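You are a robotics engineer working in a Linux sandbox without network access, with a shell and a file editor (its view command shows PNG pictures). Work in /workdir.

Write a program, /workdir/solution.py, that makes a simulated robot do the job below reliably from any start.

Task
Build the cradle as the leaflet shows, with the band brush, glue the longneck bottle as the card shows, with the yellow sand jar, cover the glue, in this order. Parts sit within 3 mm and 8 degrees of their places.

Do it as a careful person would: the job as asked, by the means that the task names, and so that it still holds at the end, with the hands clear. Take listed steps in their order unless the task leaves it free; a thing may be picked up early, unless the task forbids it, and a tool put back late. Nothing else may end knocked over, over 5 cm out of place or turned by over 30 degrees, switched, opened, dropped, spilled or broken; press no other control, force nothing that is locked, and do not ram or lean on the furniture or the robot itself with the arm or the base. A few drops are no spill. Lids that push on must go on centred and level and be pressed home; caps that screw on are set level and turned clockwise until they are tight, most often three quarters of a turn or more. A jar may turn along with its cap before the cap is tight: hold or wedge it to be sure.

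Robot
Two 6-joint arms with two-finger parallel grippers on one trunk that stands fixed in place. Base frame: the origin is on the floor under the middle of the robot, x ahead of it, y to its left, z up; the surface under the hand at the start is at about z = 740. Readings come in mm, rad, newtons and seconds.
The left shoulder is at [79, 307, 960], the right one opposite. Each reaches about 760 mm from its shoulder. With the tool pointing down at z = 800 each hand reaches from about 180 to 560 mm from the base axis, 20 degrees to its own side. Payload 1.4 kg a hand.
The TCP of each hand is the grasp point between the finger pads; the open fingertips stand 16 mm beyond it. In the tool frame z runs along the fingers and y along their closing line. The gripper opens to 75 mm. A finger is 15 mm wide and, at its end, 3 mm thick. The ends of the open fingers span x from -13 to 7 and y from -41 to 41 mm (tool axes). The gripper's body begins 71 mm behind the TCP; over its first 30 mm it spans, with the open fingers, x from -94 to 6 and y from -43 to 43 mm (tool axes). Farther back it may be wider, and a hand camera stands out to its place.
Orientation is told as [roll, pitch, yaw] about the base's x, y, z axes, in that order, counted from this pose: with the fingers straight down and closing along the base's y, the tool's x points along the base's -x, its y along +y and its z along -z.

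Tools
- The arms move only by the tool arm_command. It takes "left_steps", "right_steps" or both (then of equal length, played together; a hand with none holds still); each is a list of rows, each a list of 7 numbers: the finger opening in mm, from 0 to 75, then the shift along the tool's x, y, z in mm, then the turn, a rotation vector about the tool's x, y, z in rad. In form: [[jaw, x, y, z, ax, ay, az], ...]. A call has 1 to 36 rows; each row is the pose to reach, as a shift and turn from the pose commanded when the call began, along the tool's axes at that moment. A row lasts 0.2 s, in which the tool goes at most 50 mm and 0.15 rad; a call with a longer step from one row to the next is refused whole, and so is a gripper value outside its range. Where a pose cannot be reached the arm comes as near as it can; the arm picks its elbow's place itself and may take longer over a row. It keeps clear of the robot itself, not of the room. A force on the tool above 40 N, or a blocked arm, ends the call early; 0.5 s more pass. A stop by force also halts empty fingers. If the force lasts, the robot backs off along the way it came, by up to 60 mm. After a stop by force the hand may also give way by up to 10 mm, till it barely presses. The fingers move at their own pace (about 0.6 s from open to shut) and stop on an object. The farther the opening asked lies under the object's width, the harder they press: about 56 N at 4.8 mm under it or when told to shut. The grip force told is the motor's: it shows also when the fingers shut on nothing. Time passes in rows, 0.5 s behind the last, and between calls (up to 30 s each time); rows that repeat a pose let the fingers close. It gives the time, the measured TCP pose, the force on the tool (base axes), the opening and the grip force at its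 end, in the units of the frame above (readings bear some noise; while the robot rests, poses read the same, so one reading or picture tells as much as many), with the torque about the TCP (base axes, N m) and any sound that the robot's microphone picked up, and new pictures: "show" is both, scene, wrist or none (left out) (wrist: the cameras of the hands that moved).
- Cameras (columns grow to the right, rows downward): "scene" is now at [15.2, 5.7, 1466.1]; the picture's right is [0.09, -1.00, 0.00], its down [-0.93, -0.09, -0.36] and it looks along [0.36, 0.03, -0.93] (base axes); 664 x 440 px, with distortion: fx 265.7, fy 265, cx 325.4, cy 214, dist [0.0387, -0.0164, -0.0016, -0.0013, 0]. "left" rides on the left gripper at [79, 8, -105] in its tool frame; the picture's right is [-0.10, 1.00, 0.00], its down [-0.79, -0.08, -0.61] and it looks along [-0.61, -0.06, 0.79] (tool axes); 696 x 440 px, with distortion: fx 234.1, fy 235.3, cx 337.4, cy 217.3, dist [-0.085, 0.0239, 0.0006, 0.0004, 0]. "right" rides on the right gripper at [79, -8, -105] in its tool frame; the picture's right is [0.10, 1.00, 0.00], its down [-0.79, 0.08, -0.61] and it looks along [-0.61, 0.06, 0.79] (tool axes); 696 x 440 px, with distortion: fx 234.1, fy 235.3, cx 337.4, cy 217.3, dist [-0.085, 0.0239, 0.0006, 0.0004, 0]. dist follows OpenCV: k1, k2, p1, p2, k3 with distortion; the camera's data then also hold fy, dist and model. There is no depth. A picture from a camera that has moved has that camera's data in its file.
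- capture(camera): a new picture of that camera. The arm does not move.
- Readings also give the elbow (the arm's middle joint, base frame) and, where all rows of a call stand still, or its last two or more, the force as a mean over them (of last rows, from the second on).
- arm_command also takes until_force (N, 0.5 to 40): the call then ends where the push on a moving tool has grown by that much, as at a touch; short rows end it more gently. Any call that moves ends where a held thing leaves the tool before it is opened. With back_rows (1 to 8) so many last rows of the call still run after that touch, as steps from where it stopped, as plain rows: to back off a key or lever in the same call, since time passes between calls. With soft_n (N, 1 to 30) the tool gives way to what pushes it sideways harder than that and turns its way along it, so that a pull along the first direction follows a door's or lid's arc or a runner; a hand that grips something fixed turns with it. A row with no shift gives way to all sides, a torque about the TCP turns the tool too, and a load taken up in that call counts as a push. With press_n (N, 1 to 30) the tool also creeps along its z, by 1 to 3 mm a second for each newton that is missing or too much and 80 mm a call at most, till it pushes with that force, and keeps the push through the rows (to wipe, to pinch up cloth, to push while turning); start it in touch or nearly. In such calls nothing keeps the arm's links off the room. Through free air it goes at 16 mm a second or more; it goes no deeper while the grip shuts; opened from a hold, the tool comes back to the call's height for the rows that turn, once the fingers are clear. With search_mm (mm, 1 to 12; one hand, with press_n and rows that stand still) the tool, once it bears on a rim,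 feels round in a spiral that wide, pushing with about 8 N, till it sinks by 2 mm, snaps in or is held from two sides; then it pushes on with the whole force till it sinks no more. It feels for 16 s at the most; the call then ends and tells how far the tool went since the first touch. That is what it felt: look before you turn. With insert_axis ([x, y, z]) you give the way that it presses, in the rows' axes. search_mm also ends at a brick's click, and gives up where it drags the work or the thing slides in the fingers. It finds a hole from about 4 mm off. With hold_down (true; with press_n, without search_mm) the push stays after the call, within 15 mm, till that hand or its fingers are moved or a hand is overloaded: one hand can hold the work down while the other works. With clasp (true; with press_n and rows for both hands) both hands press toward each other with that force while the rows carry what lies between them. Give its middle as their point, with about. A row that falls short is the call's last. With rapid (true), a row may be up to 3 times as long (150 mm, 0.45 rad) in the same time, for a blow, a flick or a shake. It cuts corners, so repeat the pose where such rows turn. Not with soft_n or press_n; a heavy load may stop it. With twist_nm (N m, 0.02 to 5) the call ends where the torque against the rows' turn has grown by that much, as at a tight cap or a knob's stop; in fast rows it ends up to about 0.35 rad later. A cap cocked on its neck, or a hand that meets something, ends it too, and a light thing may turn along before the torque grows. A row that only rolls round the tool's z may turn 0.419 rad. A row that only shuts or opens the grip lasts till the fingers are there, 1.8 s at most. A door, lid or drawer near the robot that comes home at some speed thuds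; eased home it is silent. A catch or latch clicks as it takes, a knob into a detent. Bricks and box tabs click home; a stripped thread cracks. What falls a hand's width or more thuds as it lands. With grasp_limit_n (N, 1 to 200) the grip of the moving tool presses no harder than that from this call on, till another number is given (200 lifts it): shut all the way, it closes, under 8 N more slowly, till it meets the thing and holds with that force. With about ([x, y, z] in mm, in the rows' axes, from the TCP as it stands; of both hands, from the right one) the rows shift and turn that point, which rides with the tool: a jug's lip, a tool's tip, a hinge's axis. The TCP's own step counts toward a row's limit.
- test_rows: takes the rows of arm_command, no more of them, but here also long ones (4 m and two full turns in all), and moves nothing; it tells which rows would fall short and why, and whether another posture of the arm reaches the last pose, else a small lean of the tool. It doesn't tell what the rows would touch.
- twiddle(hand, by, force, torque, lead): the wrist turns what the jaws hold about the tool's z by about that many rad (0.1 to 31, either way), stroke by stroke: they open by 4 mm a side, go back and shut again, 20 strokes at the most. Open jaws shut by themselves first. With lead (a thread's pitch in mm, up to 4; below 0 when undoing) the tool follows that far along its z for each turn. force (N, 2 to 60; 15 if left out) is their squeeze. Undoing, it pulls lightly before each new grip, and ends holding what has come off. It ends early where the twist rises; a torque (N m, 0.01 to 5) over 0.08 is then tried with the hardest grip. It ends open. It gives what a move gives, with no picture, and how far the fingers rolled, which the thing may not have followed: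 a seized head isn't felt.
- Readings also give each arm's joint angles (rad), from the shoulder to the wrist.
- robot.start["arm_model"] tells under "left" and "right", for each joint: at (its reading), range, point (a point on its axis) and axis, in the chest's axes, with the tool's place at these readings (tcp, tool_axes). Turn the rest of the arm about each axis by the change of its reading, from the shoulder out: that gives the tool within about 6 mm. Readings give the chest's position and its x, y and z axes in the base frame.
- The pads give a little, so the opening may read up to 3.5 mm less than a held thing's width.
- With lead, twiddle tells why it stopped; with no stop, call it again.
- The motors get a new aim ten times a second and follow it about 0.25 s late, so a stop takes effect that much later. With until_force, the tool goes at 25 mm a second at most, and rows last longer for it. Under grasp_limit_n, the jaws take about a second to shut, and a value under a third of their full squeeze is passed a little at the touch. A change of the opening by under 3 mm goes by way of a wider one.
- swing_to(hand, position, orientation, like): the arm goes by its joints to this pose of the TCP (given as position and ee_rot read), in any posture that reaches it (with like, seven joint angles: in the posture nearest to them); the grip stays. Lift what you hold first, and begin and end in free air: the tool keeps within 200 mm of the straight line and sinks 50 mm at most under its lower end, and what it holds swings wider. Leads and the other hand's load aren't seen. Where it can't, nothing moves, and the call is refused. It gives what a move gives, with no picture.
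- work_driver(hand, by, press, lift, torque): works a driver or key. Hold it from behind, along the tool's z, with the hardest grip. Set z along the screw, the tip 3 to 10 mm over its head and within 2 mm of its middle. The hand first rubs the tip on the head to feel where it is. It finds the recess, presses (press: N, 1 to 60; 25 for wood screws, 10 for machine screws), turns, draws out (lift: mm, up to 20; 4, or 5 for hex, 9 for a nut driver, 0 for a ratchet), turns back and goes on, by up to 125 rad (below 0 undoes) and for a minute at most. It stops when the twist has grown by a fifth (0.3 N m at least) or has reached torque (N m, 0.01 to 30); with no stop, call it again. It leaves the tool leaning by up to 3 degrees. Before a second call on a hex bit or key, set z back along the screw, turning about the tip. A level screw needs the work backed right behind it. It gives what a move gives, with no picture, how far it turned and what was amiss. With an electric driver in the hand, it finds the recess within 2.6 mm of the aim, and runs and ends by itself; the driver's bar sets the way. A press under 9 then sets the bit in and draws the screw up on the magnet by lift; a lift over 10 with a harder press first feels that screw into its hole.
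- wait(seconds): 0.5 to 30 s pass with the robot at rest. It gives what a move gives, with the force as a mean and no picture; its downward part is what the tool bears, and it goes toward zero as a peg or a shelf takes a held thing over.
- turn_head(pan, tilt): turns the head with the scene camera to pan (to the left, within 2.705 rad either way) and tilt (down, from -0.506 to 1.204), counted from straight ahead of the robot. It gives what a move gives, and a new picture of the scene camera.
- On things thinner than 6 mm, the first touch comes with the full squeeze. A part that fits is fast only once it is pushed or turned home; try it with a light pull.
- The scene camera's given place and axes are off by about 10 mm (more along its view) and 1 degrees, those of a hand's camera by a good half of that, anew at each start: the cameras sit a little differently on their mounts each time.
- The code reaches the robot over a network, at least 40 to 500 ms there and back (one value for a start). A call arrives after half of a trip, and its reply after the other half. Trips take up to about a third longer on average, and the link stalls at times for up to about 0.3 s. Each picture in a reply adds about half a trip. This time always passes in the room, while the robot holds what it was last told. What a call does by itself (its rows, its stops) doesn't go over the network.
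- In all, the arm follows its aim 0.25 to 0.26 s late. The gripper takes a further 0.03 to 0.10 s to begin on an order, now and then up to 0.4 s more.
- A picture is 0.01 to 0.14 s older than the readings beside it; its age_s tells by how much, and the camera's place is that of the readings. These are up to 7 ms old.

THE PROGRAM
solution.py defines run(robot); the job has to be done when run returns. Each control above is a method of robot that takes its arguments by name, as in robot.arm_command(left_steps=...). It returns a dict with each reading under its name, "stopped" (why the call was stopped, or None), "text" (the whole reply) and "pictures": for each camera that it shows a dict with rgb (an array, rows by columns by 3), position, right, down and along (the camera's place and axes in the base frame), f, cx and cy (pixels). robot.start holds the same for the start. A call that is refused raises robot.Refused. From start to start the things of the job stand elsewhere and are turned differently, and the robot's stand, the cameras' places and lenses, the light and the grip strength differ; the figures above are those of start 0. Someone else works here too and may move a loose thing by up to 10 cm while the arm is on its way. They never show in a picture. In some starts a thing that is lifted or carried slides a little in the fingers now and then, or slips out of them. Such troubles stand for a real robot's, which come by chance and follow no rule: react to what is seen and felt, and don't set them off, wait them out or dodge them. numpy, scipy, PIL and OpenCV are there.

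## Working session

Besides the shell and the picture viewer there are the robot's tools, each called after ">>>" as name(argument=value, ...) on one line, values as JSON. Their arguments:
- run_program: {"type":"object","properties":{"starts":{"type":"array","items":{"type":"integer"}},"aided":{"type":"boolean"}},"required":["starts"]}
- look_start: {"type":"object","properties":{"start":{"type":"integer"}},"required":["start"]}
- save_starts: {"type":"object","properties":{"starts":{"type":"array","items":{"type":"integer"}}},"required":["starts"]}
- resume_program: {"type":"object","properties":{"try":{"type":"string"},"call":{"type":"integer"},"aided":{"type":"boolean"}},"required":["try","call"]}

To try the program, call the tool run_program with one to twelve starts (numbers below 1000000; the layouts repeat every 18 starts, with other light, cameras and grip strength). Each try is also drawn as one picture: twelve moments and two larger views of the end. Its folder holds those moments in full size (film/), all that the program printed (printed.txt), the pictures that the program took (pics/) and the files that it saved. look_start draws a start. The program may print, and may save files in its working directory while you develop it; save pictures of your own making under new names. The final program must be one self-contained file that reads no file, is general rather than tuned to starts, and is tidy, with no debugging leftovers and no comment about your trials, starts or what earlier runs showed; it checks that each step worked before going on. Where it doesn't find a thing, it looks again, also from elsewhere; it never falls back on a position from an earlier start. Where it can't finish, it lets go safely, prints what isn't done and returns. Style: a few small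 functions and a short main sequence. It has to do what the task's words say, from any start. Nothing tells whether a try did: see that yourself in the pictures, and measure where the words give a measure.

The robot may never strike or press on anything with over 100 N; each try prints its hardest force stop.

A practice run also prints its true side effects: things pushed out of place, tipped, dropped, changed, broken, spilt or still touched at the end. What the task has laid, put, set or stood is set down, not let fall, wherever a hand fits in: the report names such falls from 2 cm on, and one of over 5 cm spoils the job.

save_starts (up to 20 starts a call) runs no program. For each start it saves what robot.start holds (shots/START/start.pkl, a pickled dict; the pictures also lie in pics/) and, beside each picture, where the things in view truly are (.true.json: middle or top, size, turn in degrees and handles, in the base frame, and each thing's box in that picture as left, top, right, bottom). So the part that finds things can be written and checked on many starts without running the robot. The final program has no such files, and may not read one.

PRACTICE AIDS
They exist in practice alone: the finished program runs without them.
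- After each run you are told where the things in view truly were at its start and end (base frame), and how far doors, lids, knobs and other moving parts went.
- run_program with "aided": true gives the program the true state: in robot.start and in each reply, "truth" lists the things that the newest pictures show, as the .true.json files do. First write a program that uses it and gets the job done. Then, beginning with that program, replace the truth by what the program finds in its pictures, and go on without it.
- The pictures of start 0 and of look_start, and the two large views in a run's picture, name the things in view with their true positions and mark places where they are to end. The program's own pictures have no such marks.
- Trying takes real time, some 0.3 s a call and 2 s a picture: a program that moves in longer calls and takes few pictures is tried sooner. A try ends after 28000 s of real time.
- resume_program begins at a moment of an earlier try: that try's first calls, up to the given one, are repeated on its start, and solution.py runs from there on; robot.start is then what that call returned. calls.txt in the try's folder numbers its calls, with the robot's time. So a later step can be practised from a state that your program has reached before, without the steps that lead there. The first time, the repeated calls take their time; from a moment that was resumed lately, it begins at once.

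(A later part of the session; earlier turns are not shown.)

```bash
cd /workdir && ls && ls src dev && wc -l src/*.py dev/*.py && cat src/a_geometry.py src/b_shapes.py
```

```text
dev
pics
runs
shots
solution.py
src
start0
tmp
dev:
build.sh
calib.py
debug.py
e1.py
e2.py
e3.py
fake.py
fits.py
lib0.py
slips.py
track.py
view.py

src:
a_geometry.py
b_shapes.py
c_vision.py
d_arm.py
e_plan.py
f_bench.py
  160 src/a_geometry.py
   49 src/b_shapes.py
  249 src/c_vision.py
  222 src/d_arm.py
  144 src/e_plan.py
  149 src/f_bench.py
   80 dev/calib.py
   70 dev/debug.py
   19 dev/e1.py
   18 dev/e2.py
   38 dev/e3.py
   45 dev/fake.py
    5 dev/fits.py
   78 dev/lib0.py
   16 dev/slips.py
    7 dev/track.py
   60 dev/view.py
 1409 total
"""Builds the bottle cradle, glues the next band of the bottle and covers the glue with sand.

Every thing has a small solid model.  The models' edges are fitted to the pictures, and one Kalman
filter keeps the places of all things together with the errors of the arms and of the cameras.
Lengths are in mm; poses are 4 x 4 matrices in the base frame.
"""
import functools
import itertools

import cv2
import numpy as np
from scipy.spatial.transform import Rotation

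cv2.setNumThreads(1)
TABLE = 740.0
DEG = np.pi / 180
RANDOM = np.random.default_rng(0)


class Trouble(Exception):
    """A step did not work."""


# ---------------------------------------------------------------- poses

def shift(x=0.0, y=0.0, z=0.0):
    return np.array([[1, 0, 0, x], [0, 1, 0, y], [0, 0, 1, z], [0, 0, 0, 1.0]])


def turn(axis, angle):
    pose, i, j = np.eye(4), (axis + 1) % 3, (axis + 2) % 3
    pose[i, i] = pose[j, j] = np.cos(angle)
    pose[j, i] = np.sin(angle)
    pose[i, j] = -pose[j, i]
    return pose


def rx(degrees):
    return turn(0, degrees * DEG)


def ry(degrees):
    return turn(1, degrees * DEG)


def rz(degrees):
    return turn(2, degrees * DEG)


inv, norm = np.linalg.inv, np.linalg.norm


def from_step(step):
    """The pose for a shift and a rotation vector."""
    pose = shift(*step[:3])
    pose[:3, :3] = cv2.Rodrigues(np.array(step[3:], float))[0]
    return pose


def to_step(pose):
    return np.r_[pose[:3, 3], Rotation.from_matrix(pose[:3, :3]).as_rotvec()]


def apply(pose, points):
    return np.asarray(points) @ pose[:3, :3].T + pose[:3, 3]


def unit(vectors):
    return vectors / (norm(vectors, axis=-1, keepdims=True) + 1e-12)


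def heading(vector):
    return np.arctan2(vector[1], vector[0]) / DEG


def wrapped(degrees):
    return (degrees + 180) % 360 - 180


# ---------------------------------------------------------------- solids

class Solid:
    """Edges (two ends and the normals of both faces), which of them are sharp, triangles that hide things,
    and boxes to keep clear of (middle, half size, and which two axes span a round section)."""

    def __init__(self, edges=(), sharp=(), triangles=(), boxes=()):
        self.edges = np.reshape(edges, (-1, 4, 3))
        self.sharp = np.array(sharp, bool)
        self.triangles = np.reshape(triangles, (-1, 3, 3))
        self.boxes = np.reshape(boxes, (-1, 3, 3))

    def __add__(self, other):
        return Solid(np.r_[self.edges, other.edges], np.r_[self.sharp, other.sharp],
                     np.r_[self.triangles, other.triangles], np.r_[self.boxes, other.boxes])

    def points(self):
        """Some points all over its edges."""
        points = np.concatenate([np.linspace(a, b, int(norm(b - a) / 20) + 1, endpoint=False) for a, b in self.edges[:, :2]])
        return points[np.unique(np.round(points / 10), axis=0, return_index=True)[1]]

    def unmarked(self):
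        return Solid(triangles=self.triangles, boxes=self.boxes)

    def see_through(self):
        return Solid(self.edges, self.sharp, boxes=self.boxes)

    def hollow(self, wall, floor):
        """The same with a floor and four walls in place of its one box, which stands on the origin."""
        x, y, z = self.boxes[0, 1] * (1, 1, 2)
        parts = [(-x, x, -y, y, 0, floor), (-x, wall - x, -y, y, 0, z), (x - wall, x, -y, y, 0, z),
                 (-x, x, -y, wall - y, 0, z), (-x, x, y - wall, y, 0, z)]
        return Solid(self.edges, self.sharp, self.triangles, [block(*part).boxes for part in parts])


def loft(rings, crease=50, stride=1):
    """The solid through rings of corners that run anticlockwise about the way from ring to ring."""
    rings = np.array(rings, float)
    after = np.roll(rings, -1, 1)
    sides = unit(np.cross(after[1:] - rings[:-1], rings[1:] - after[:-1]))
    caps = unit(np.cross(rings, after).sum(1, keepdims=True)) * np.ones_like(rings)
    faces = np.r_[-caps[:1], sides, caps[-1:]]
    edges = np.r_[np.stack([rings, after, faces[:-1], faces[1:]], 2).reshape(-1, 4, 3),
                  np.stack([rings[:-1], rings[1:], sides, np.roll(sides, 1, 1)], 2).reshape(-1, 4, 3)]
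    few = rings[:, ::stride]
    few = np.r_[few[:1, :1] * np.ones_like(few[:1]), few, few[-1:, :1] * np.ones_like(few[:1])]
    after = np.roll(few, -1, 1)
    triangles = np.r_[np.stack([few[:-1], after[:-1], after[1:]], 2)[1:], np.stack([few[:-1], after[1:], few[1:]], 2)[:-1]]
    low, high = rings.min((0, 1)), rings.max((0, 1))
    box = (low + high) / 2, (high - low) / 2, (abs(caps[0, 0]) < 0.5) * (stride > 1)
    return Solid(edges, (edges[:, 2] * edges[:, 3]).sum(1) < np.cos(crease * DEG), triangles, box)


def lathe(profile, pose=np.eye(4), crease=50):
    """A turned solid from (height, radius) pairs."""
    angle = np.arange(36) * 10 * DEG
    rings = [np.c_[r * np.cos(angle), r * np.sin(angle), np.full(36, z)] for z, r in profile]
    return loft(apply(pose, rings), crease, stride=3)


def oblong(x0, x1, y0, y1, z):
    return [(x0, y0, z), (x1, y0, z), (x1, y1, z), (x0, y1, z)]


def block(x0, x1, y0, y1, z0, z1):
    return loft([oblong(x0, x1, y0, y1, z) for z in (z0, z1)])


def plate(half, thickness):
    """An upright plate across x from one half of its outline: (y, z) pairs from the foot to the top."""
    outline = [(0, 0)] + list(half) + [(-y, z) for y, z in half[::-1]]
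    return loft([[(x, y, z) for y, z in outline] for x in (-thickness / 2, thickness / 2)])


def mark(corners):
    """A closed line on a face that looks up."""
    up = (0, 0, 1)
    return Solid([(a, b, up, up) for a, b in zip(corners, np.roll(corners, -1, 0))], [True] * len(corners))


# ---------------------------------------------------------------- the things of the job

ALONG_X = ry(90)
SLOTS = [(-136.6, 0, 9.6, 32.5), (-117.6, 0, 9.6, 70.6), (-24.6, 0, 9.6, 70.6),
         (42.1, 0, 63.2, 105.5), (42.1, 62.1, 74.7, 5.3), (89.1, 0, 9.6, 48.5)]
BED = sum((mark(oblong(x - dx / 2, x + dx / 2, y - dy / 2, y + dy / 2, 0)) for x, y, dx, dy in SLOTS),
          block(-150, 150, -72, 72, -16, 0))
CHEEK = plate([(34.5, 0), (34.5, 10.8), (44.9, 10.8), (44.9, 39.1), (41.8, 41.7), (29.9, 41.7), (27.5, 37.5),
               (27.5, 26.6), (20.4, 26.6), (20.4, 32.3), (18.8, 35.6), (10, 28.8)], 8.7)
FORK = plate([(23.7, 0), (23.7, 11), (29.8, 11), (29.8, 65.4), (27.2, 69), (17.7, 69), (13.8, 55.9), (6.3, 48.4)], 8.7)
STOP = (plate([(15.5, 0), (15.5, 11), (23.7, 11), (23.7, 73.8), (13.9, 85.7)], 8.7)
        + lathe([(-6, 14.9), (6, 14.9)], shift(z=63.7) @ ALONG_X))
GUARD = plate([(37.1, 0), (37.1, 88.3), (29.2, 95.9)], 4.7)
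ROLLER = lathe([(-41, 10), (-40, 11), (40, 11), (41, 10)], ALONG_X) + lathe([(-54.4, 2.5), (54.4, 2.5)], ALONG_X)
PAN = loft([[(26 * np.sign(np.cos(q)) + 5 * np.cos(q + a), 47 * np.sign(np.sin(q)) + 5 * np.sin(q + a), z)
             for q in np.arange(45, 360, 90) * DEG for a in np.arange(-45, 46, 30) * DEG] for z in (0, 22)]).hollow(1, 1)
BOTTLE = (lathe([(0, 27.5), (4, 30.2), (118, 30.2), (128, 27.8), (142, 20.7)], ALONG_X, 80)
          + lathe([(142, 20.7), (152, 18), (162, 17), (184.7, 15.2)], ALONG_X, 179)
          + lathe([(184.7, 15.1), (208, 13.2)], ALONG_X) + lathe([(208, 13.1), (227.5, 13.1)], ALONG_X))
CRANK = (lathe([(0, 7.5), (2, 9), (14.2, 9)], ALONG_X) + lathe([(14.2, 11.8), (40.7, 11.8)], ALONG_X)
         + block(40.7, 48.3, -8.9, 36, -7.1, 7.1) + lathe([(48.3, 6.8), (72.2, 6.8), (73.7, 5.3)], shift(y=27.2) @ ALONG_X))
BRUSH = lathe([(-91.5, 1), (-87, 4.5), (-81, 5.3), (-72, 2.4), (-50, 3.2), (-35, 4.3), (20, 3.6), (70, 2.6), (91, 1.8)],
              ALONG_X, 60)
GLUE_JAR = (lathe([(0, 30), (5, 32.4), (68, 32.4), (76, 30), (80.7, 23.7)], crease=80)
            + lathe([(80.7, 23.7), (93.6, 23.7)]))
SAND_JAR = lathe([(0, 21), (3, 22.8), (62, 22.8), (68, 21.5), (77.3, 21.5)], crease=70)


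def tray(half_depth):
    return (block(-130, 130, -half_depth, half_depth, 0, 10.5).see_through().hollow(4.3, 6)
            + block(-130, 130, half_depth - 5.3, half_depth, 6, 42)
            + mark(oblong(-125.7, 125.7, 4.3 - half_depth, half_depth - 4.3, 10.5)))


# Sections of a finger: z, its back and front in x, its inner and outer face in y.
FINGER = np.array([(-60, -66, 8.9, 2.3, 23.4), (-49.5, -64.5, 5.9, 3.4, 23.1), (-12.2, -30.3, 5.7, 1, 7.6),
                   (1.5, -18.2, 5.6, 0.2, 5.2), (15.4, -5.7, 5.4, 0.2, 2.8)])


def finger_rings(sections, opening, side):
    half = 0.504 * opening
    return np.array([[(back, half + inner, z), (front, half + inner, z), (front, half + outer, z),
                      (back, half + inner + 1.5, z)][::side] for z, back, front, inner, outer in sections]) * (1, side, 1)


def gripper(opening):
    return sum((loft(finger_rings(FINGER, opening, side), 179) for side in (1, -1)),
               block(-94, 8, -60, 60, -200, -58).unmarked())
```

```bash
cd /workdir && cat src/c_vision.py src/d_arm.py
```

```text
# ---------------------------------------------------------------- what is known of the room

def spread(xy, z, tilt, yaw):
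    """Standard deviations of a pose, from mm and degrees."""
    return np.array([xy, xy, z, tilt * DEG, tilt * DEG, yaw * DEG])


class Room:
    """All frames, with the covariance of their errors."""

    def __init__(self):
        self.frames = []
        self.covariance = np.zeros((0, 0))

    def join(self, frame):
        self.frames.append(frame)
        self.covariance = np.pad(self.covariance, (0, 6))
        return slice(len(self.covariance) - 6, len(self.covariance))

    def triangles(self, but=()):
        return np.concatenate([apply(frame.pose, frame.solid.triangles)
                               for frame in self.frames if frame.local is not None and frame not in but])

    def state(self):
        return [frame.local for frame in self.frames], self.covariance.copy()

    def restore(self, state, change=None):
        """Returns to a state, corrected by a change of all errors."""
        self.covariance = state[1].copy()
        for frame, local in zip(self.frames, state[0]):
            frame.local = local
            if change is not None and local is not None:
                frame.correct(change[frame.rows])


class Frame:
    """A thing or a camera, placed on its parent (on the floor without one)."""

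    def __init__(self, room, name, solid=Solid(), parent=None, local=None):
        self.room, self.name, self.solid, self.parent, self.local = room, name, solid, parent, local
        self.rows = room.join(self)

    @property
    def pose(self):
        return self.parent.pose @ self.local if self.parent else self.local

    @property
    def place(self):
        return self.pose[:3, 3]

    def correct(self, change):
        self.local = self.local @ from_step(change)

    def own_twists(self):
        pose = self.pose
        axes = pose[:3, :3]
        return np.block([[axes, np.cross(pose[:3, 3], axes.T).T], [np.zeros((3, 3)), axes]])

    def twists(self):
        """How each error in the room moves this frame."""
        twists = self.parent.twists() if self.parent else np.zeros((6, len(self.room.covariance)))
        twists[:, self.rows] += self.own_twists()
        return twists

    def doubt(self, deviations, about=None):
        """Allows for an unseen move, along the frame's own axes or those of another."""
        moves = (inv(self.own_twists()) @ about.own_twists() if about else np.eye(6)) * deviations
        self.room.covariance[self.rows, self.rows] += moves @ moves.T

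    def fade(self, keep, deviations):
        """Keeps only a share of what was known of a small passing error."""
        self.local = from_step(keep * to_step(self.local))
        self.room.covariance[self.rows] *= keep
        self.room.covariance[:, self.rows] *= keep
        self.doubt(deviations * np.sqrt(1 - keep ** 2))

    def assume(self, parent, local, deviations, about=None):
        """Forgets what was known of this frame."""
        self.parent, self.local = parent, local
        self.room.covariance[self.rows] = self.room.covariance[:, self.rows] = 0
        self.doubt(deviations, about)

    def attach(self, parent):
        """From now on the frame moves with another parent."""
        mix = np.eye(len(self.room.covariance))
        mix[self.rows] = inv(self.own_twists()) @ (self.twists() - (parent.twists() if parent else 0))
        self.room.covariance = mix @ self.room.covariance @ mix.T
        self.parent, self.local = parent, inv(parent.pose) @ self.pose if parent else self.pose


# ---------------------------------------------------------------- pictures

def sample(image, spots):
    spots = np.float32(spots)
    return cv2.remap(image, spots[..., 0], spots[..., 1], cv2.INTER_LINEAR, borderMode=cv2.BORDER_REPLICATE)


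def hidden(points, triangles):
    """Which points lie behind the triangles, all in a camera's axes."""
    a, b, c = triangles.transpose(1, 0, 2)
    normals = np.cross(b - a, c - a)
    offsets = (normals * a).sum(1)
    front = offsets < -1e-6
    rays = np.float32(points - 1.5 * unit(points))
    behind = rays @ np.float32(normals[front].T) < offsets[front]
    for start, end in ((a, b), (b, c), (c, a)):
        behind &= rays @ np.float32(np.cross(start[front], end[front]).T) <= 0
    return behind.any(1)


class Picture:
    """A picture, to which the solids of things are fitted."""

    def __init__(self, camera, data):
        self.camera, self.room, self.rgb = camera, camera.room, data["rgb"]
        self.focus = np.array([data["f"], data.get("fy", data["f"])])
        self.centre = np.array([data["cx"], data["cy"]])
        self.lens = np.array(data.get("dist", np.zeros(5)), float)
        self.size = np.array(self.rgb.shape[1::-1])
        tone = cv2.GaussianBlur(np.float32(self.rgb), (0, 0), 0.7)
        level = cv2.GaussianBlur(tone.mean(2), (0, 0), 5)[..., None] + 40
        self.slopes = [cv2.Sobel(tone, -1, dx, 1 - dx, scale=1 / 8) / level for dx in (1, 0)]
        self.maps = {}

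    def project(self, points):
        """Pixels of points in the camera's axes."""
        depth = np.maximum(points[..., 2], 0.4 * norm(points, axis=-1))
        x, y = points[..., 0] / depth, points[..., 1] / depth
        k1, k2, p1, p2, _ = self.lens
        r2 = x * x + y * y
        gain = 1 + k1 * r2 + k2 * r2 * r2 + 2 * (p1 * y + p2 * x)
        return np.stack([x * gain + p2 * r2, y * gain + p1 * r2], -1) * self.focus + self.centre

    def pixels(self, points):
        return self.project(apply(inv(self.camera.pose), points))

    def shows(self, pixels):
        return ((pixels > 3) & (pixels < self.size - 4)).all(-1)

    def outline(self, thing, triangles, count=220):
        """Points on the visible edges of a thing and the edges' directions, in its own axes."""
        seen = inv(self.camera.pose) @ thing.pose
        edges = thing.solid.edges
        facing = (edges[:, 2:] * unit(inv(seen)[:3, 3] - edges[:, :2].mean(1))[:, None]).sum(2)
        edges = edges[(facing.max(1) > 0) & ((facing.min(1) <= 0) | thing.solid.sharp & (facing.min(1) > 0.15))]
        lengths = norm(np.diff(self.project(apply(seen, edges[:, :2])), axis=1)[:, 0], axis=1) + 1e-9
        marks = np.arange(0.5, lengths.sum(), max(2.0, lengths.sum() / count))
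        which = np.searchsorted(lengths.cumsum(), marks)
        along = edges[which, 1] - edges[which, 0]
        points = edges[which, 1] - along * ((lengths.cumsum()[which] - marks) / lengths[which])[:, None]
        keep = self.shows(self.project(apply(seen, points)))
        keep[keep] = ~hidden(apply(seen, points[keep]), triangles)
        return points[keep], unit(along[keep])

    def outlines(self, things):
        triangles = apply(inv(self.camera.pose), self.room.triangles())
        return [(thing, *self.outline(thing, triangles, 600 // len(things) + 60)) for thing in things]

    def linearise(self, outlines):
        """The outlines' pixels and normals, and how each error in the room moves the pixels."""
        parts, own = [], self.camera.twists()
        for thing, points, directions in outlines:
            pose = thing.pose
            points = apply(pose, points)
            pixels = self.pixels(points)
            slope = (self.pixels(points[:, None] + 0.01 * np.eye(3)) - pixels[:, None]).transpose(0, 2, 1) * 100
            tangents = unit(np.einsum("nij,nj->ni", slope, directions @ pose[:3, :3].T))
            moves = np.concatenate([slope, np.cross(points[:, None], slope)], 2) @ (thing.twists() - own)
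            parts.append((pixels, tangents[:, ::-1] * [1, -1], moves))
        return [np.concatenate(part) for part in zip(*parts)]

    def edge_score(self, pixels, normals, blur):
        """How near the pixels lie to edges with these normals, as a mean over the last axis of points."""
        if not self.maps:
            gx, gy = self.slopes
            xx, xy, yy = (np.einsum("ijk,ijk->ij", a, b) for a, b in ((gx, gx), (gx, gy), (gy, gy)))
            power = xx + yy + 0.02 ** 2
            self.maps[0] = [np.maximum(((xx - yy) * np.cos(a) + 2 * xy * np.sin(a)) / power - 0.5, 0) * 2
                            for a in np.float32(np.arange(8) * np.pi / 4)]
        if blur not in self.maps:
            wide = np.ones((int(blur) // 2 * 2 + 1,) * 2)
            self.maps[blur] = np.array([cv2.GaussianBlur(cv2.dilate(cv2.blur(m, (3, 3)), wide), (0, 0), 0.6 * blur)
                                        for m in self.maps[0]])
        way = np.int32(np.round(np.arctan2(normals[..., 1], normals[..., 0]) * 8 / np.pi)) % 8
        spots = np.int32(np.clip(pixels + 0.5, 0, self.size - 1))
        return self.maps[blur][way, spots[..., 1], spots[..., 0]].mean(-1)

    def search(self, outlines):
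        """The likely change of the errors that lays the outlines best on edges, by annealed sampling."""
        pixels, normals, moves = (part[::len(part) // 150 + 1] for part in self.linearise(outlines))
        values, vectors = np.linalg.eigh(self.room.covariance)
        root = vectors * np.sqrt(np.maximum(values, 0))
        modes, sizes, mix = np.linalg.svd(moves.reshape(-1, len(root)) @ root, full_matrices=False)
        reach = sizes / np.sqrt(len(pixels))
        n = int((reach > 0.7).sum())
        if n == 0:
            return np.zeros(len(root))
        modes, tries = np.float32(modes[:, :n] * sizes[:n]).T, RANDOM.normal(size=(3000, n)) * 1.2
        for blur in [b for b in (8, 8, 4, 4, 4, 2, 2, 2, 1, 1) if b <= max(2, reach[0])]:
            spots = np.float32(pixels) + (np.float32(tries) @ modes).reshape(len(tries), -1, 2)
            scores = self.edge_score(spots, normals, blur) - 0.003 * (tries ** 2).sum(1)
            best = tries[np.argsort(-scores)[:30]]
            jitter = RANDOM.normal(size=(720, n)) * np.minimum(0.5, 0.6 * blur / reach[:n]) * RANDOM.random((720, 1))
            tries = np.r_[best, np.repeat(best, 24, 0) + jitter]
        return root @ mix[:n].T @ tries[0]

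    def nearest_edges(self, pixels, normals, reach):
        """How far along each normal the most likely edge lies, and how clear it is (0 to 1)."""
        steps = np.arange(-2 * reach - 1, 2 * reach + 1.1, 0.5)
        gx, gy = (sample(s, pixels[:, None] + steps[:, None] * normals[:, None]) for s in self.slopes)
        nx, ny = normals.T[:, :, None, None]
        across, along = norm(gx * nx + gy * ny, axis=2), norm(gx * ny - gy * nx, axis=2)
        low, mid, high = across[:, :-2], across[:, 1:-1], across[:, 2:]
        clear = mid ** 2 / (mid ** 2 + 0.025 ** 2) * ((mid >= low) & (mid > high) & (mid > 1.8 * along[:, 1:-1]))
        pick = np.arange(len(pixels)), np.argmax(clear * np.exp(-0.5 * (steps[1:-1] / reach) ** 2), 1)
        peak = np.maximum(across - 0.6 * mid[pick][:, None], 0) * (abs(steps - steps[1:-1][pick[1], None]) < 1.1)
        return (peak @ steps) / (peak.sum(1) + 1e-9), clear[pick]

    def fit(self, *things, need=0.45):
        """Corrects the room so that the things' edges meet the picture's, if the needed share of them does.

        Returns that share, or 0 with nothing changed.
        """
        before, outlines = self.room.state(), self.outlines(things)
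        if sum(len(points) for _, points, _ in outlines) < 15:
            return 0.0
        change, covariance = self.search(outlines), before[1]
        for round_, reach in enumerate((3, 2, 1.5, 1.5, 1, 1)):
            self.room.restore(before, change)
            outlines = self.outlines(things) if round_ in (0, 3) else outlines
            pixels, normals, moves = self.linearise(outlines)
            if len(pixels) < 15:
                self.room.restore(before)
                return 0.0
            gaps, clear = self.nearest_edges(pixels, normals, reach)
            rows = np.einsum("ni,nij->nj", normals, moves)
            weighted = rows.T * clear / (1 + (gaps / (0.6 * reach)) ** 2) ** 2 / EDGE_NOISE ** 2
            after = covariance @ inv(np.eye(len(change)) + weighted @ rows @ covariance)
            change = after @ (weighted @ (gaps + rows @ change))
        share = np.mean((clear > 0.3) & (abs(gaps) < 1))
        self.last = pixels, gaps, clear, share  # DEBUG
        if share < need:
            self.room.restore(before)
            return 0.0
        self.room.restore((before[0], (after + after.T) / 2), change)
        return share


EDGE_NOISE = 1.0
# ---------------------------------------------------------------- the arms

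LINKS = [shift(*link) for link in ((0, 0, 60), (20, 0, 0), (0, 0, 264), (245, 0, 60), (0, 0, -74), (0, 0, 0))]
AXES = (2, 1, 1, 1, 0, 2)
DOWN = ry(180)
UP = np.array([0, 0, 1.0])
WRIST = np.arange(6) > 2
FLANGE = shift(-44, 0, -166.3) @ DOWN
LOWEST = np.array([-2.5, -1.536, -1.15, -3.107, -1.536, -2.059])
HIGHEST = np.array([2.5, 2.059, 1.483, -0.035, 1.536, 2.059])
BACKLASH = np.array([4.7, 1.3, 1.3, 1.3, 1.3, 1.3]) / 1000
FRICTION = np.array([(4.3, 21, 12, 14, 15, 13), (4, 28, 20, 14, 15, 13)]) / 1000
STIFFNESS = np.array([80, 80, 80, 10, 10, 10]) * 1000.0
CAMERA_MOUNTS = {"left": (79, 8, -105, -0.497, -0.5475, 1.602), "right": (79, -8, -105, -0.5335, -0.4837, 1.4157)}
PASSING_ERROR = spread(0.9, 0.8, 0.15, 0.15)


def chain(angles):
    """The poses of the six joints and of the tool, from the arm's foot."""
    poses = [np.eye(4)]
    for link, axis, angle in zip(LINKS, AXES, angles):
        poses.append(poses[-1] @ link @ turn(axis, angle))
    return np.array(poses[1:] + [poses[-1] @ FLANGE])


def unchain(pose):
    """The joint angles that give the tool this pose, or None if it is too far."""
    wrist = inv(LINKS[0]) @ pose @ inv(FLANGE)
    swing = np.arctan2(wrist[1, 3], wrist[0, 3])
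    wrist = turn(2, -swing) @ wrist
    pitch = np.arctan2(wrist[0, 2], wrist[2, 2])
    x, z = wrist[0, 3] - 20 + 74 * np.sin(pitch), wrist[2, 3] + 74 * np.cos(pitch)
    upper, fore = 264, np.hypot(245, 60)
    cosine = (x * x + z * z - upper ** 2 - fore ** 2) / (2 * upper * fore)
    if abs(cosine) > 1:
        return None
    bend = np.arccos(cosine)
    shoulder, elbow = np.arctan2(x, z) - np.arctan2(fore * np.sin(bend), upper + fore * cosine), bend - np.arctan2(245, 60)
    return np.array([swing, shoulder, elbow, pitch - shoulder - elbow,
                     -np.arcsin(np.clip(wrist[1, 2], -1, 1)), np.arctan2(wrist[1, 0], wrist[1, 1])])


def rows_needed(way):
    """How many rows each step between these joint angles takes at full speed."""
    poses = np.array([chain(angles)[-1] for angles in way])
    turns = np.arccos(np.clip(((poses[1:, :3, :3] * poses[:-1, :3, :3]).sum((1, 2)) - 1) / 2, -1, 1))
    return np.max([norm(np.diff(poses[:, :3, 3], axis=0), axis=1) / 48, turns / 0.145,
                   abs(np.diff(way, axis=0)).max(1) / 0.25], 0) + 1e-9


def resample(way, marks, wanted):
    return np.array([np.interp(wanted, marks, joint) for joint in np.transpose(way)]).T


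def paced(way, pace):
    """The way's joint angles row by row, easing in and out."""
    marks = np.r_[0, rows_needed(way).cumsum()]
    row = np.arange(int(marks[-1] / pace + min(3.0, 1 + 3 * marks[-1] / pace)))
    steps = np.minimum(1, np.minimum(0.5 * (row + 1), 0.33 * (row[::-1] + 1)))
    return resample(way, marks, marks[-1] * steps.cumsum() / steps.sum())


class Joints(Frame):
    """The end of an arm; its `local` holds the errors of the joints' readings."""

    readings = np.zeros(6)

    @property
    def pose(self):
        return self.parent.pose @ chain(self.readings + self.local)[-1]

    def correct(self, change):
        self.local = self.local + change

    def own_twists(self, angles=None):
        poses = self.parent.pose @ chain(self.readings + self.local if angles is None else angles)
        axes = poses[range(6), :3, AXES]
        return np.c_[np.cross(poses[:6, :3, 3], axes), axes].T


class Arm:
    """Moves to true poses: it allows for the errors of the readings, for backlash, friction and load."""

    def __init__(self, robot, room, name, side):
        self.robot, self.name, self.side = robot, name, side
        self.foot, self.joints = Frame(room, "foot"), Joints(room, "joints")
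        self.tool, self.camera = Frame(room, "gripper"), Frame(room, "camera")
        self.foot.assume(None, shift(60, 300 * side, 900) @ turn(1, -0.018), (10, 3, 4, 0.004, 0.007, 0.002))
        self.joints.assume(self.foot, np.array([0, 0, 0.01, 0, 0, 0]), (0.008, 0.008, 0.01, 0.05, 0.03, 0.04))
        self.tool.assume(self.joints, np.eye(4), PASSING_ERROR)
        self.camera.assume(self.tool, from_step(CAMERA_MOUNTS[name]), spread(3, 7, 0.5, 0.5))
        self.friction, self.held = FRICTION.copy(), None
        self.note(robot.start, None)
        self.aim, self.jaw = self.motors, self.opening

    @property
    def angles(self):
        return self.joints.readings + self.joints.local

    def note(self, reply, rests):
        """Takes in the readings; `rests` are the joints' readings where each last turned back."""
        q, side = reply[self.name + "_joint angles"], self.side
        self.motors = np.array([-side * q[0], q[1], q[3] - np.pi / 2, q[4] - np.pi / 2, side * (q[5] - np.pi / 2), side * q[6]])
        readings = self.motors if rests is None else np.clip(rests, self.motors - BACKLASH, self.motors + BACKLASH)
        self.tool.fade(np.exp(-0.08 - norm(readings - self.joints.readings) / 0.3), PASSING_ERROR)
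        self.joints.readings, self.reply = readings, reply
        self.opening = reply[self.name + "_gripper_width"]
        self.tool.solid = gripper(self.opening)

    def solve(self, pose, margin=0.04):
        """The true joint angles for a pose of the tool, or None if it is out of reach."""
        angles = unchain(inv(self.foot.pose) @ pose @ inv(self.tool.local))
        return angles if angles is not None and self.leeway(angles) > margin else None

    def leeway(self, angles):
        motors = angles - self.joints.local
        return min((motors - LOWEST).min(), (HIGHEST - motors).min())

    def give(self, angles, push):
        """How far the joints yield to the held thing's weight and to a push (a point of the tool and a force)."""
        loads = [push] if push else []
        if self.held:
            loads.append((apply(self.held.local, self.held.middle), (0, 0, self.held.weight)))
        twists, pose = self.joints.own_twists(angles), self.foot.pose @ chain(angles)[-1]
        return sum((np.r_[force, np.cross(apply(pose, point), force)] for point, force in loads), np.zeros(6)) @ twists / STIFFNESS

    def steps(self, way, push=None):
        """The rows that lead the joints along a way of true angles."""
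        at, self.rests, self.sense, aims = self.joints.readings, self.joints.readings, np.zeros(6), [self.aim]
        for angles, ahead in zip(way, np.r_[way[1:], way[-1:]]):
            wanted = angles - self.joints.local + 0.6 * (ahead - angles) * WRIST
            moves = abs(wanted - at) > (0.001, 0.0015, 0.0015, 0.0005, 0.0005, 0.002)
            sense = np.where(moves, np.sign(wanted - at), self.sense)
            self.rests, self.sense, at = np.where(sense != self.sense, at, self.rests), sense, np.where(moves, wanted, at)
            friction = np.where(sense > 0, *self.friction)
            friction[1] += 6.5e-5 * (norm(chain(angles)[4, :2, 3]) - 400)
            self.wanted = at + sense * BACKLASH
            aims.append(self.wanted + sense * friction + self.give(angles, push))
        marks = np.r_[0, np.ceil(rows_needed(aims)).cumsum()]
        return np.clip(resample(aims, marks, np.arange(marks[-1]) + 1), LOWEST + 0.005, HIGHEST - 0.005)

    def send(self, aims, **options):
        for first in range(0, len(aims), 36):
            origin, part = inv(chain(self.aim)[-1]), aims[first:first + 36]
            rows = [[float(self.jaw), *to_step(origin @ chain(aim)[-1]).tolist()] for aim in part]
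            reply = self.robot.arm_command(**{self.name + "_steps": rows}, **options)
            self.aim = part[-1]
            self.note(reply, self.rests)
            if reply["stopped"] or "out of reach" in reply["text"]:
                self.regain()
                break
        self.rests = self.joints.readings
        return reply

    def regain(self):
        """After a call that ended by itself, aims the motors at where they stand."""
        self.aim = np.clip(self.motors, LOWEST + 0.005, HIGHEST - 0.005)
        pose = shift(60, 300 * self.side, 900) @ chain(self.aim)[-1] @ DOWN
        self.note(self.robot.swing_to(hand=self.name, position=pose[:3, 3].tolist(),
                                      orientation=Rotation.from_matrix(pose[:3, :3]).as_euler("xyz").tolist()), self.rests)

    def follow(self, way, pace=0.8):
        """Moves through free air, and learns the friction from how far the joints fall short."""
        reply = self.send(self.steps(paced([self.angles, *way], pace)))
        if reply["stopped"]:
            raise Trouble(f"the {self.name} arm stopped: {reply['stopped']}")
        short = np.clip(self.sense * (self.wanted - self.motors), -0.005, 0.005)
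        self.friction = np.clip(self.friction + 0.2 * short * [self.sense > 0, self.sense < 0], 0.5 * FRICTION, 1.5 * FRICTION)

    def straight(self, start, goal):
        step = to_step(inv(start) @ goal)
        way = [self.solve(start @ from_step(step * t), 0.01) for t in np.linspace(0, 1, int(norm(step) / 10) + 2)[1:]]
        if any(angles is None for angles in way):
            raise Trouble(f"a place is out of the {self.name} arm's reach")
        return way

    def slide(self, *goals, pace=0.25):
        """Moves the tool in straight lines."""
        poses = [self.tool.pose, *goals]
        self.follow(sum((self.straight(a, b) for a, b in zip(poses, goals)), []), pace)

    def slopes(self, point):
        """How each joint moves a point of the tool and turns the tool."""
        twists = self.joints.own_twists()
        return np.r_[twists[:3] + np.cross(twists[3:].T, apply(self.tool.pose, point)).T, twists[3:]]

    def trim(self, goal, point=(0, 0, 0), loose=UP, within=0.6):
        """Brings a point of the tool close to its place (less so along `loose`), with the wrist alone where that will do."""
        weight = np.diag([1.0, 1, 1, 12, 12, 45]) - 0.75 * np.pad(np.outer(loose, loose), (0, 3))
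        for _ in range(3):
            pose, slopes = self.tool.pose, weight @ self.slopes(point) * WRIST
            miss = weight @ np.r_[apply(goal, point) - apply(pose, point), to_step(goal @ inv(pose))[3:]]
            change = np.linalg.pinv(slopes) @ miss
            if norm(miss - slopes @ change) > 1.3 * within:
                self.slide(goal)
            elif norm(slopes @ change) > within:
                self.follow([self.angles + change])
            else:
                return

    def press(self, goal, point, force, shake=None, pace=0.06):
        """Moves into touch and pushes with a force; then the wrist may shake the point to and fro."""
        way = paced([self.angles, *self.straight(self.tool.pose, goal)], pace)
        if shake is not None:
            phase = np.linspace(0, 5 * np.pi, 16)
            moves = np.c_[np.outer(np.sin(phase), shake[:2]), 0.015 * np.sin(0.8 * phase)] * np.linspace(0.3, 1, 16)[:, None]
            way = np.r_[way, way[-1] + moves @ np.linalg.pinv(self.slopes(point)[[0, 1, 5]] * WRIST).T]
        reply = self.send(self.steps(way, (point, force)))
        self.tool.doubt(spread(1.5, 1, 0.3, 0.3))
        return reply

    def rest(self, rows=1, **options):
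        self.rests = self.joints.readings
        return self.send([self.aim] * rows, **options)

    def grip(self, opening, **options):
        self.jaw = opening
        self.rest(**options)

    def look(self):
        return Picture(self.camera, self.rest(show="wrist")["pictures"][self.name])
```

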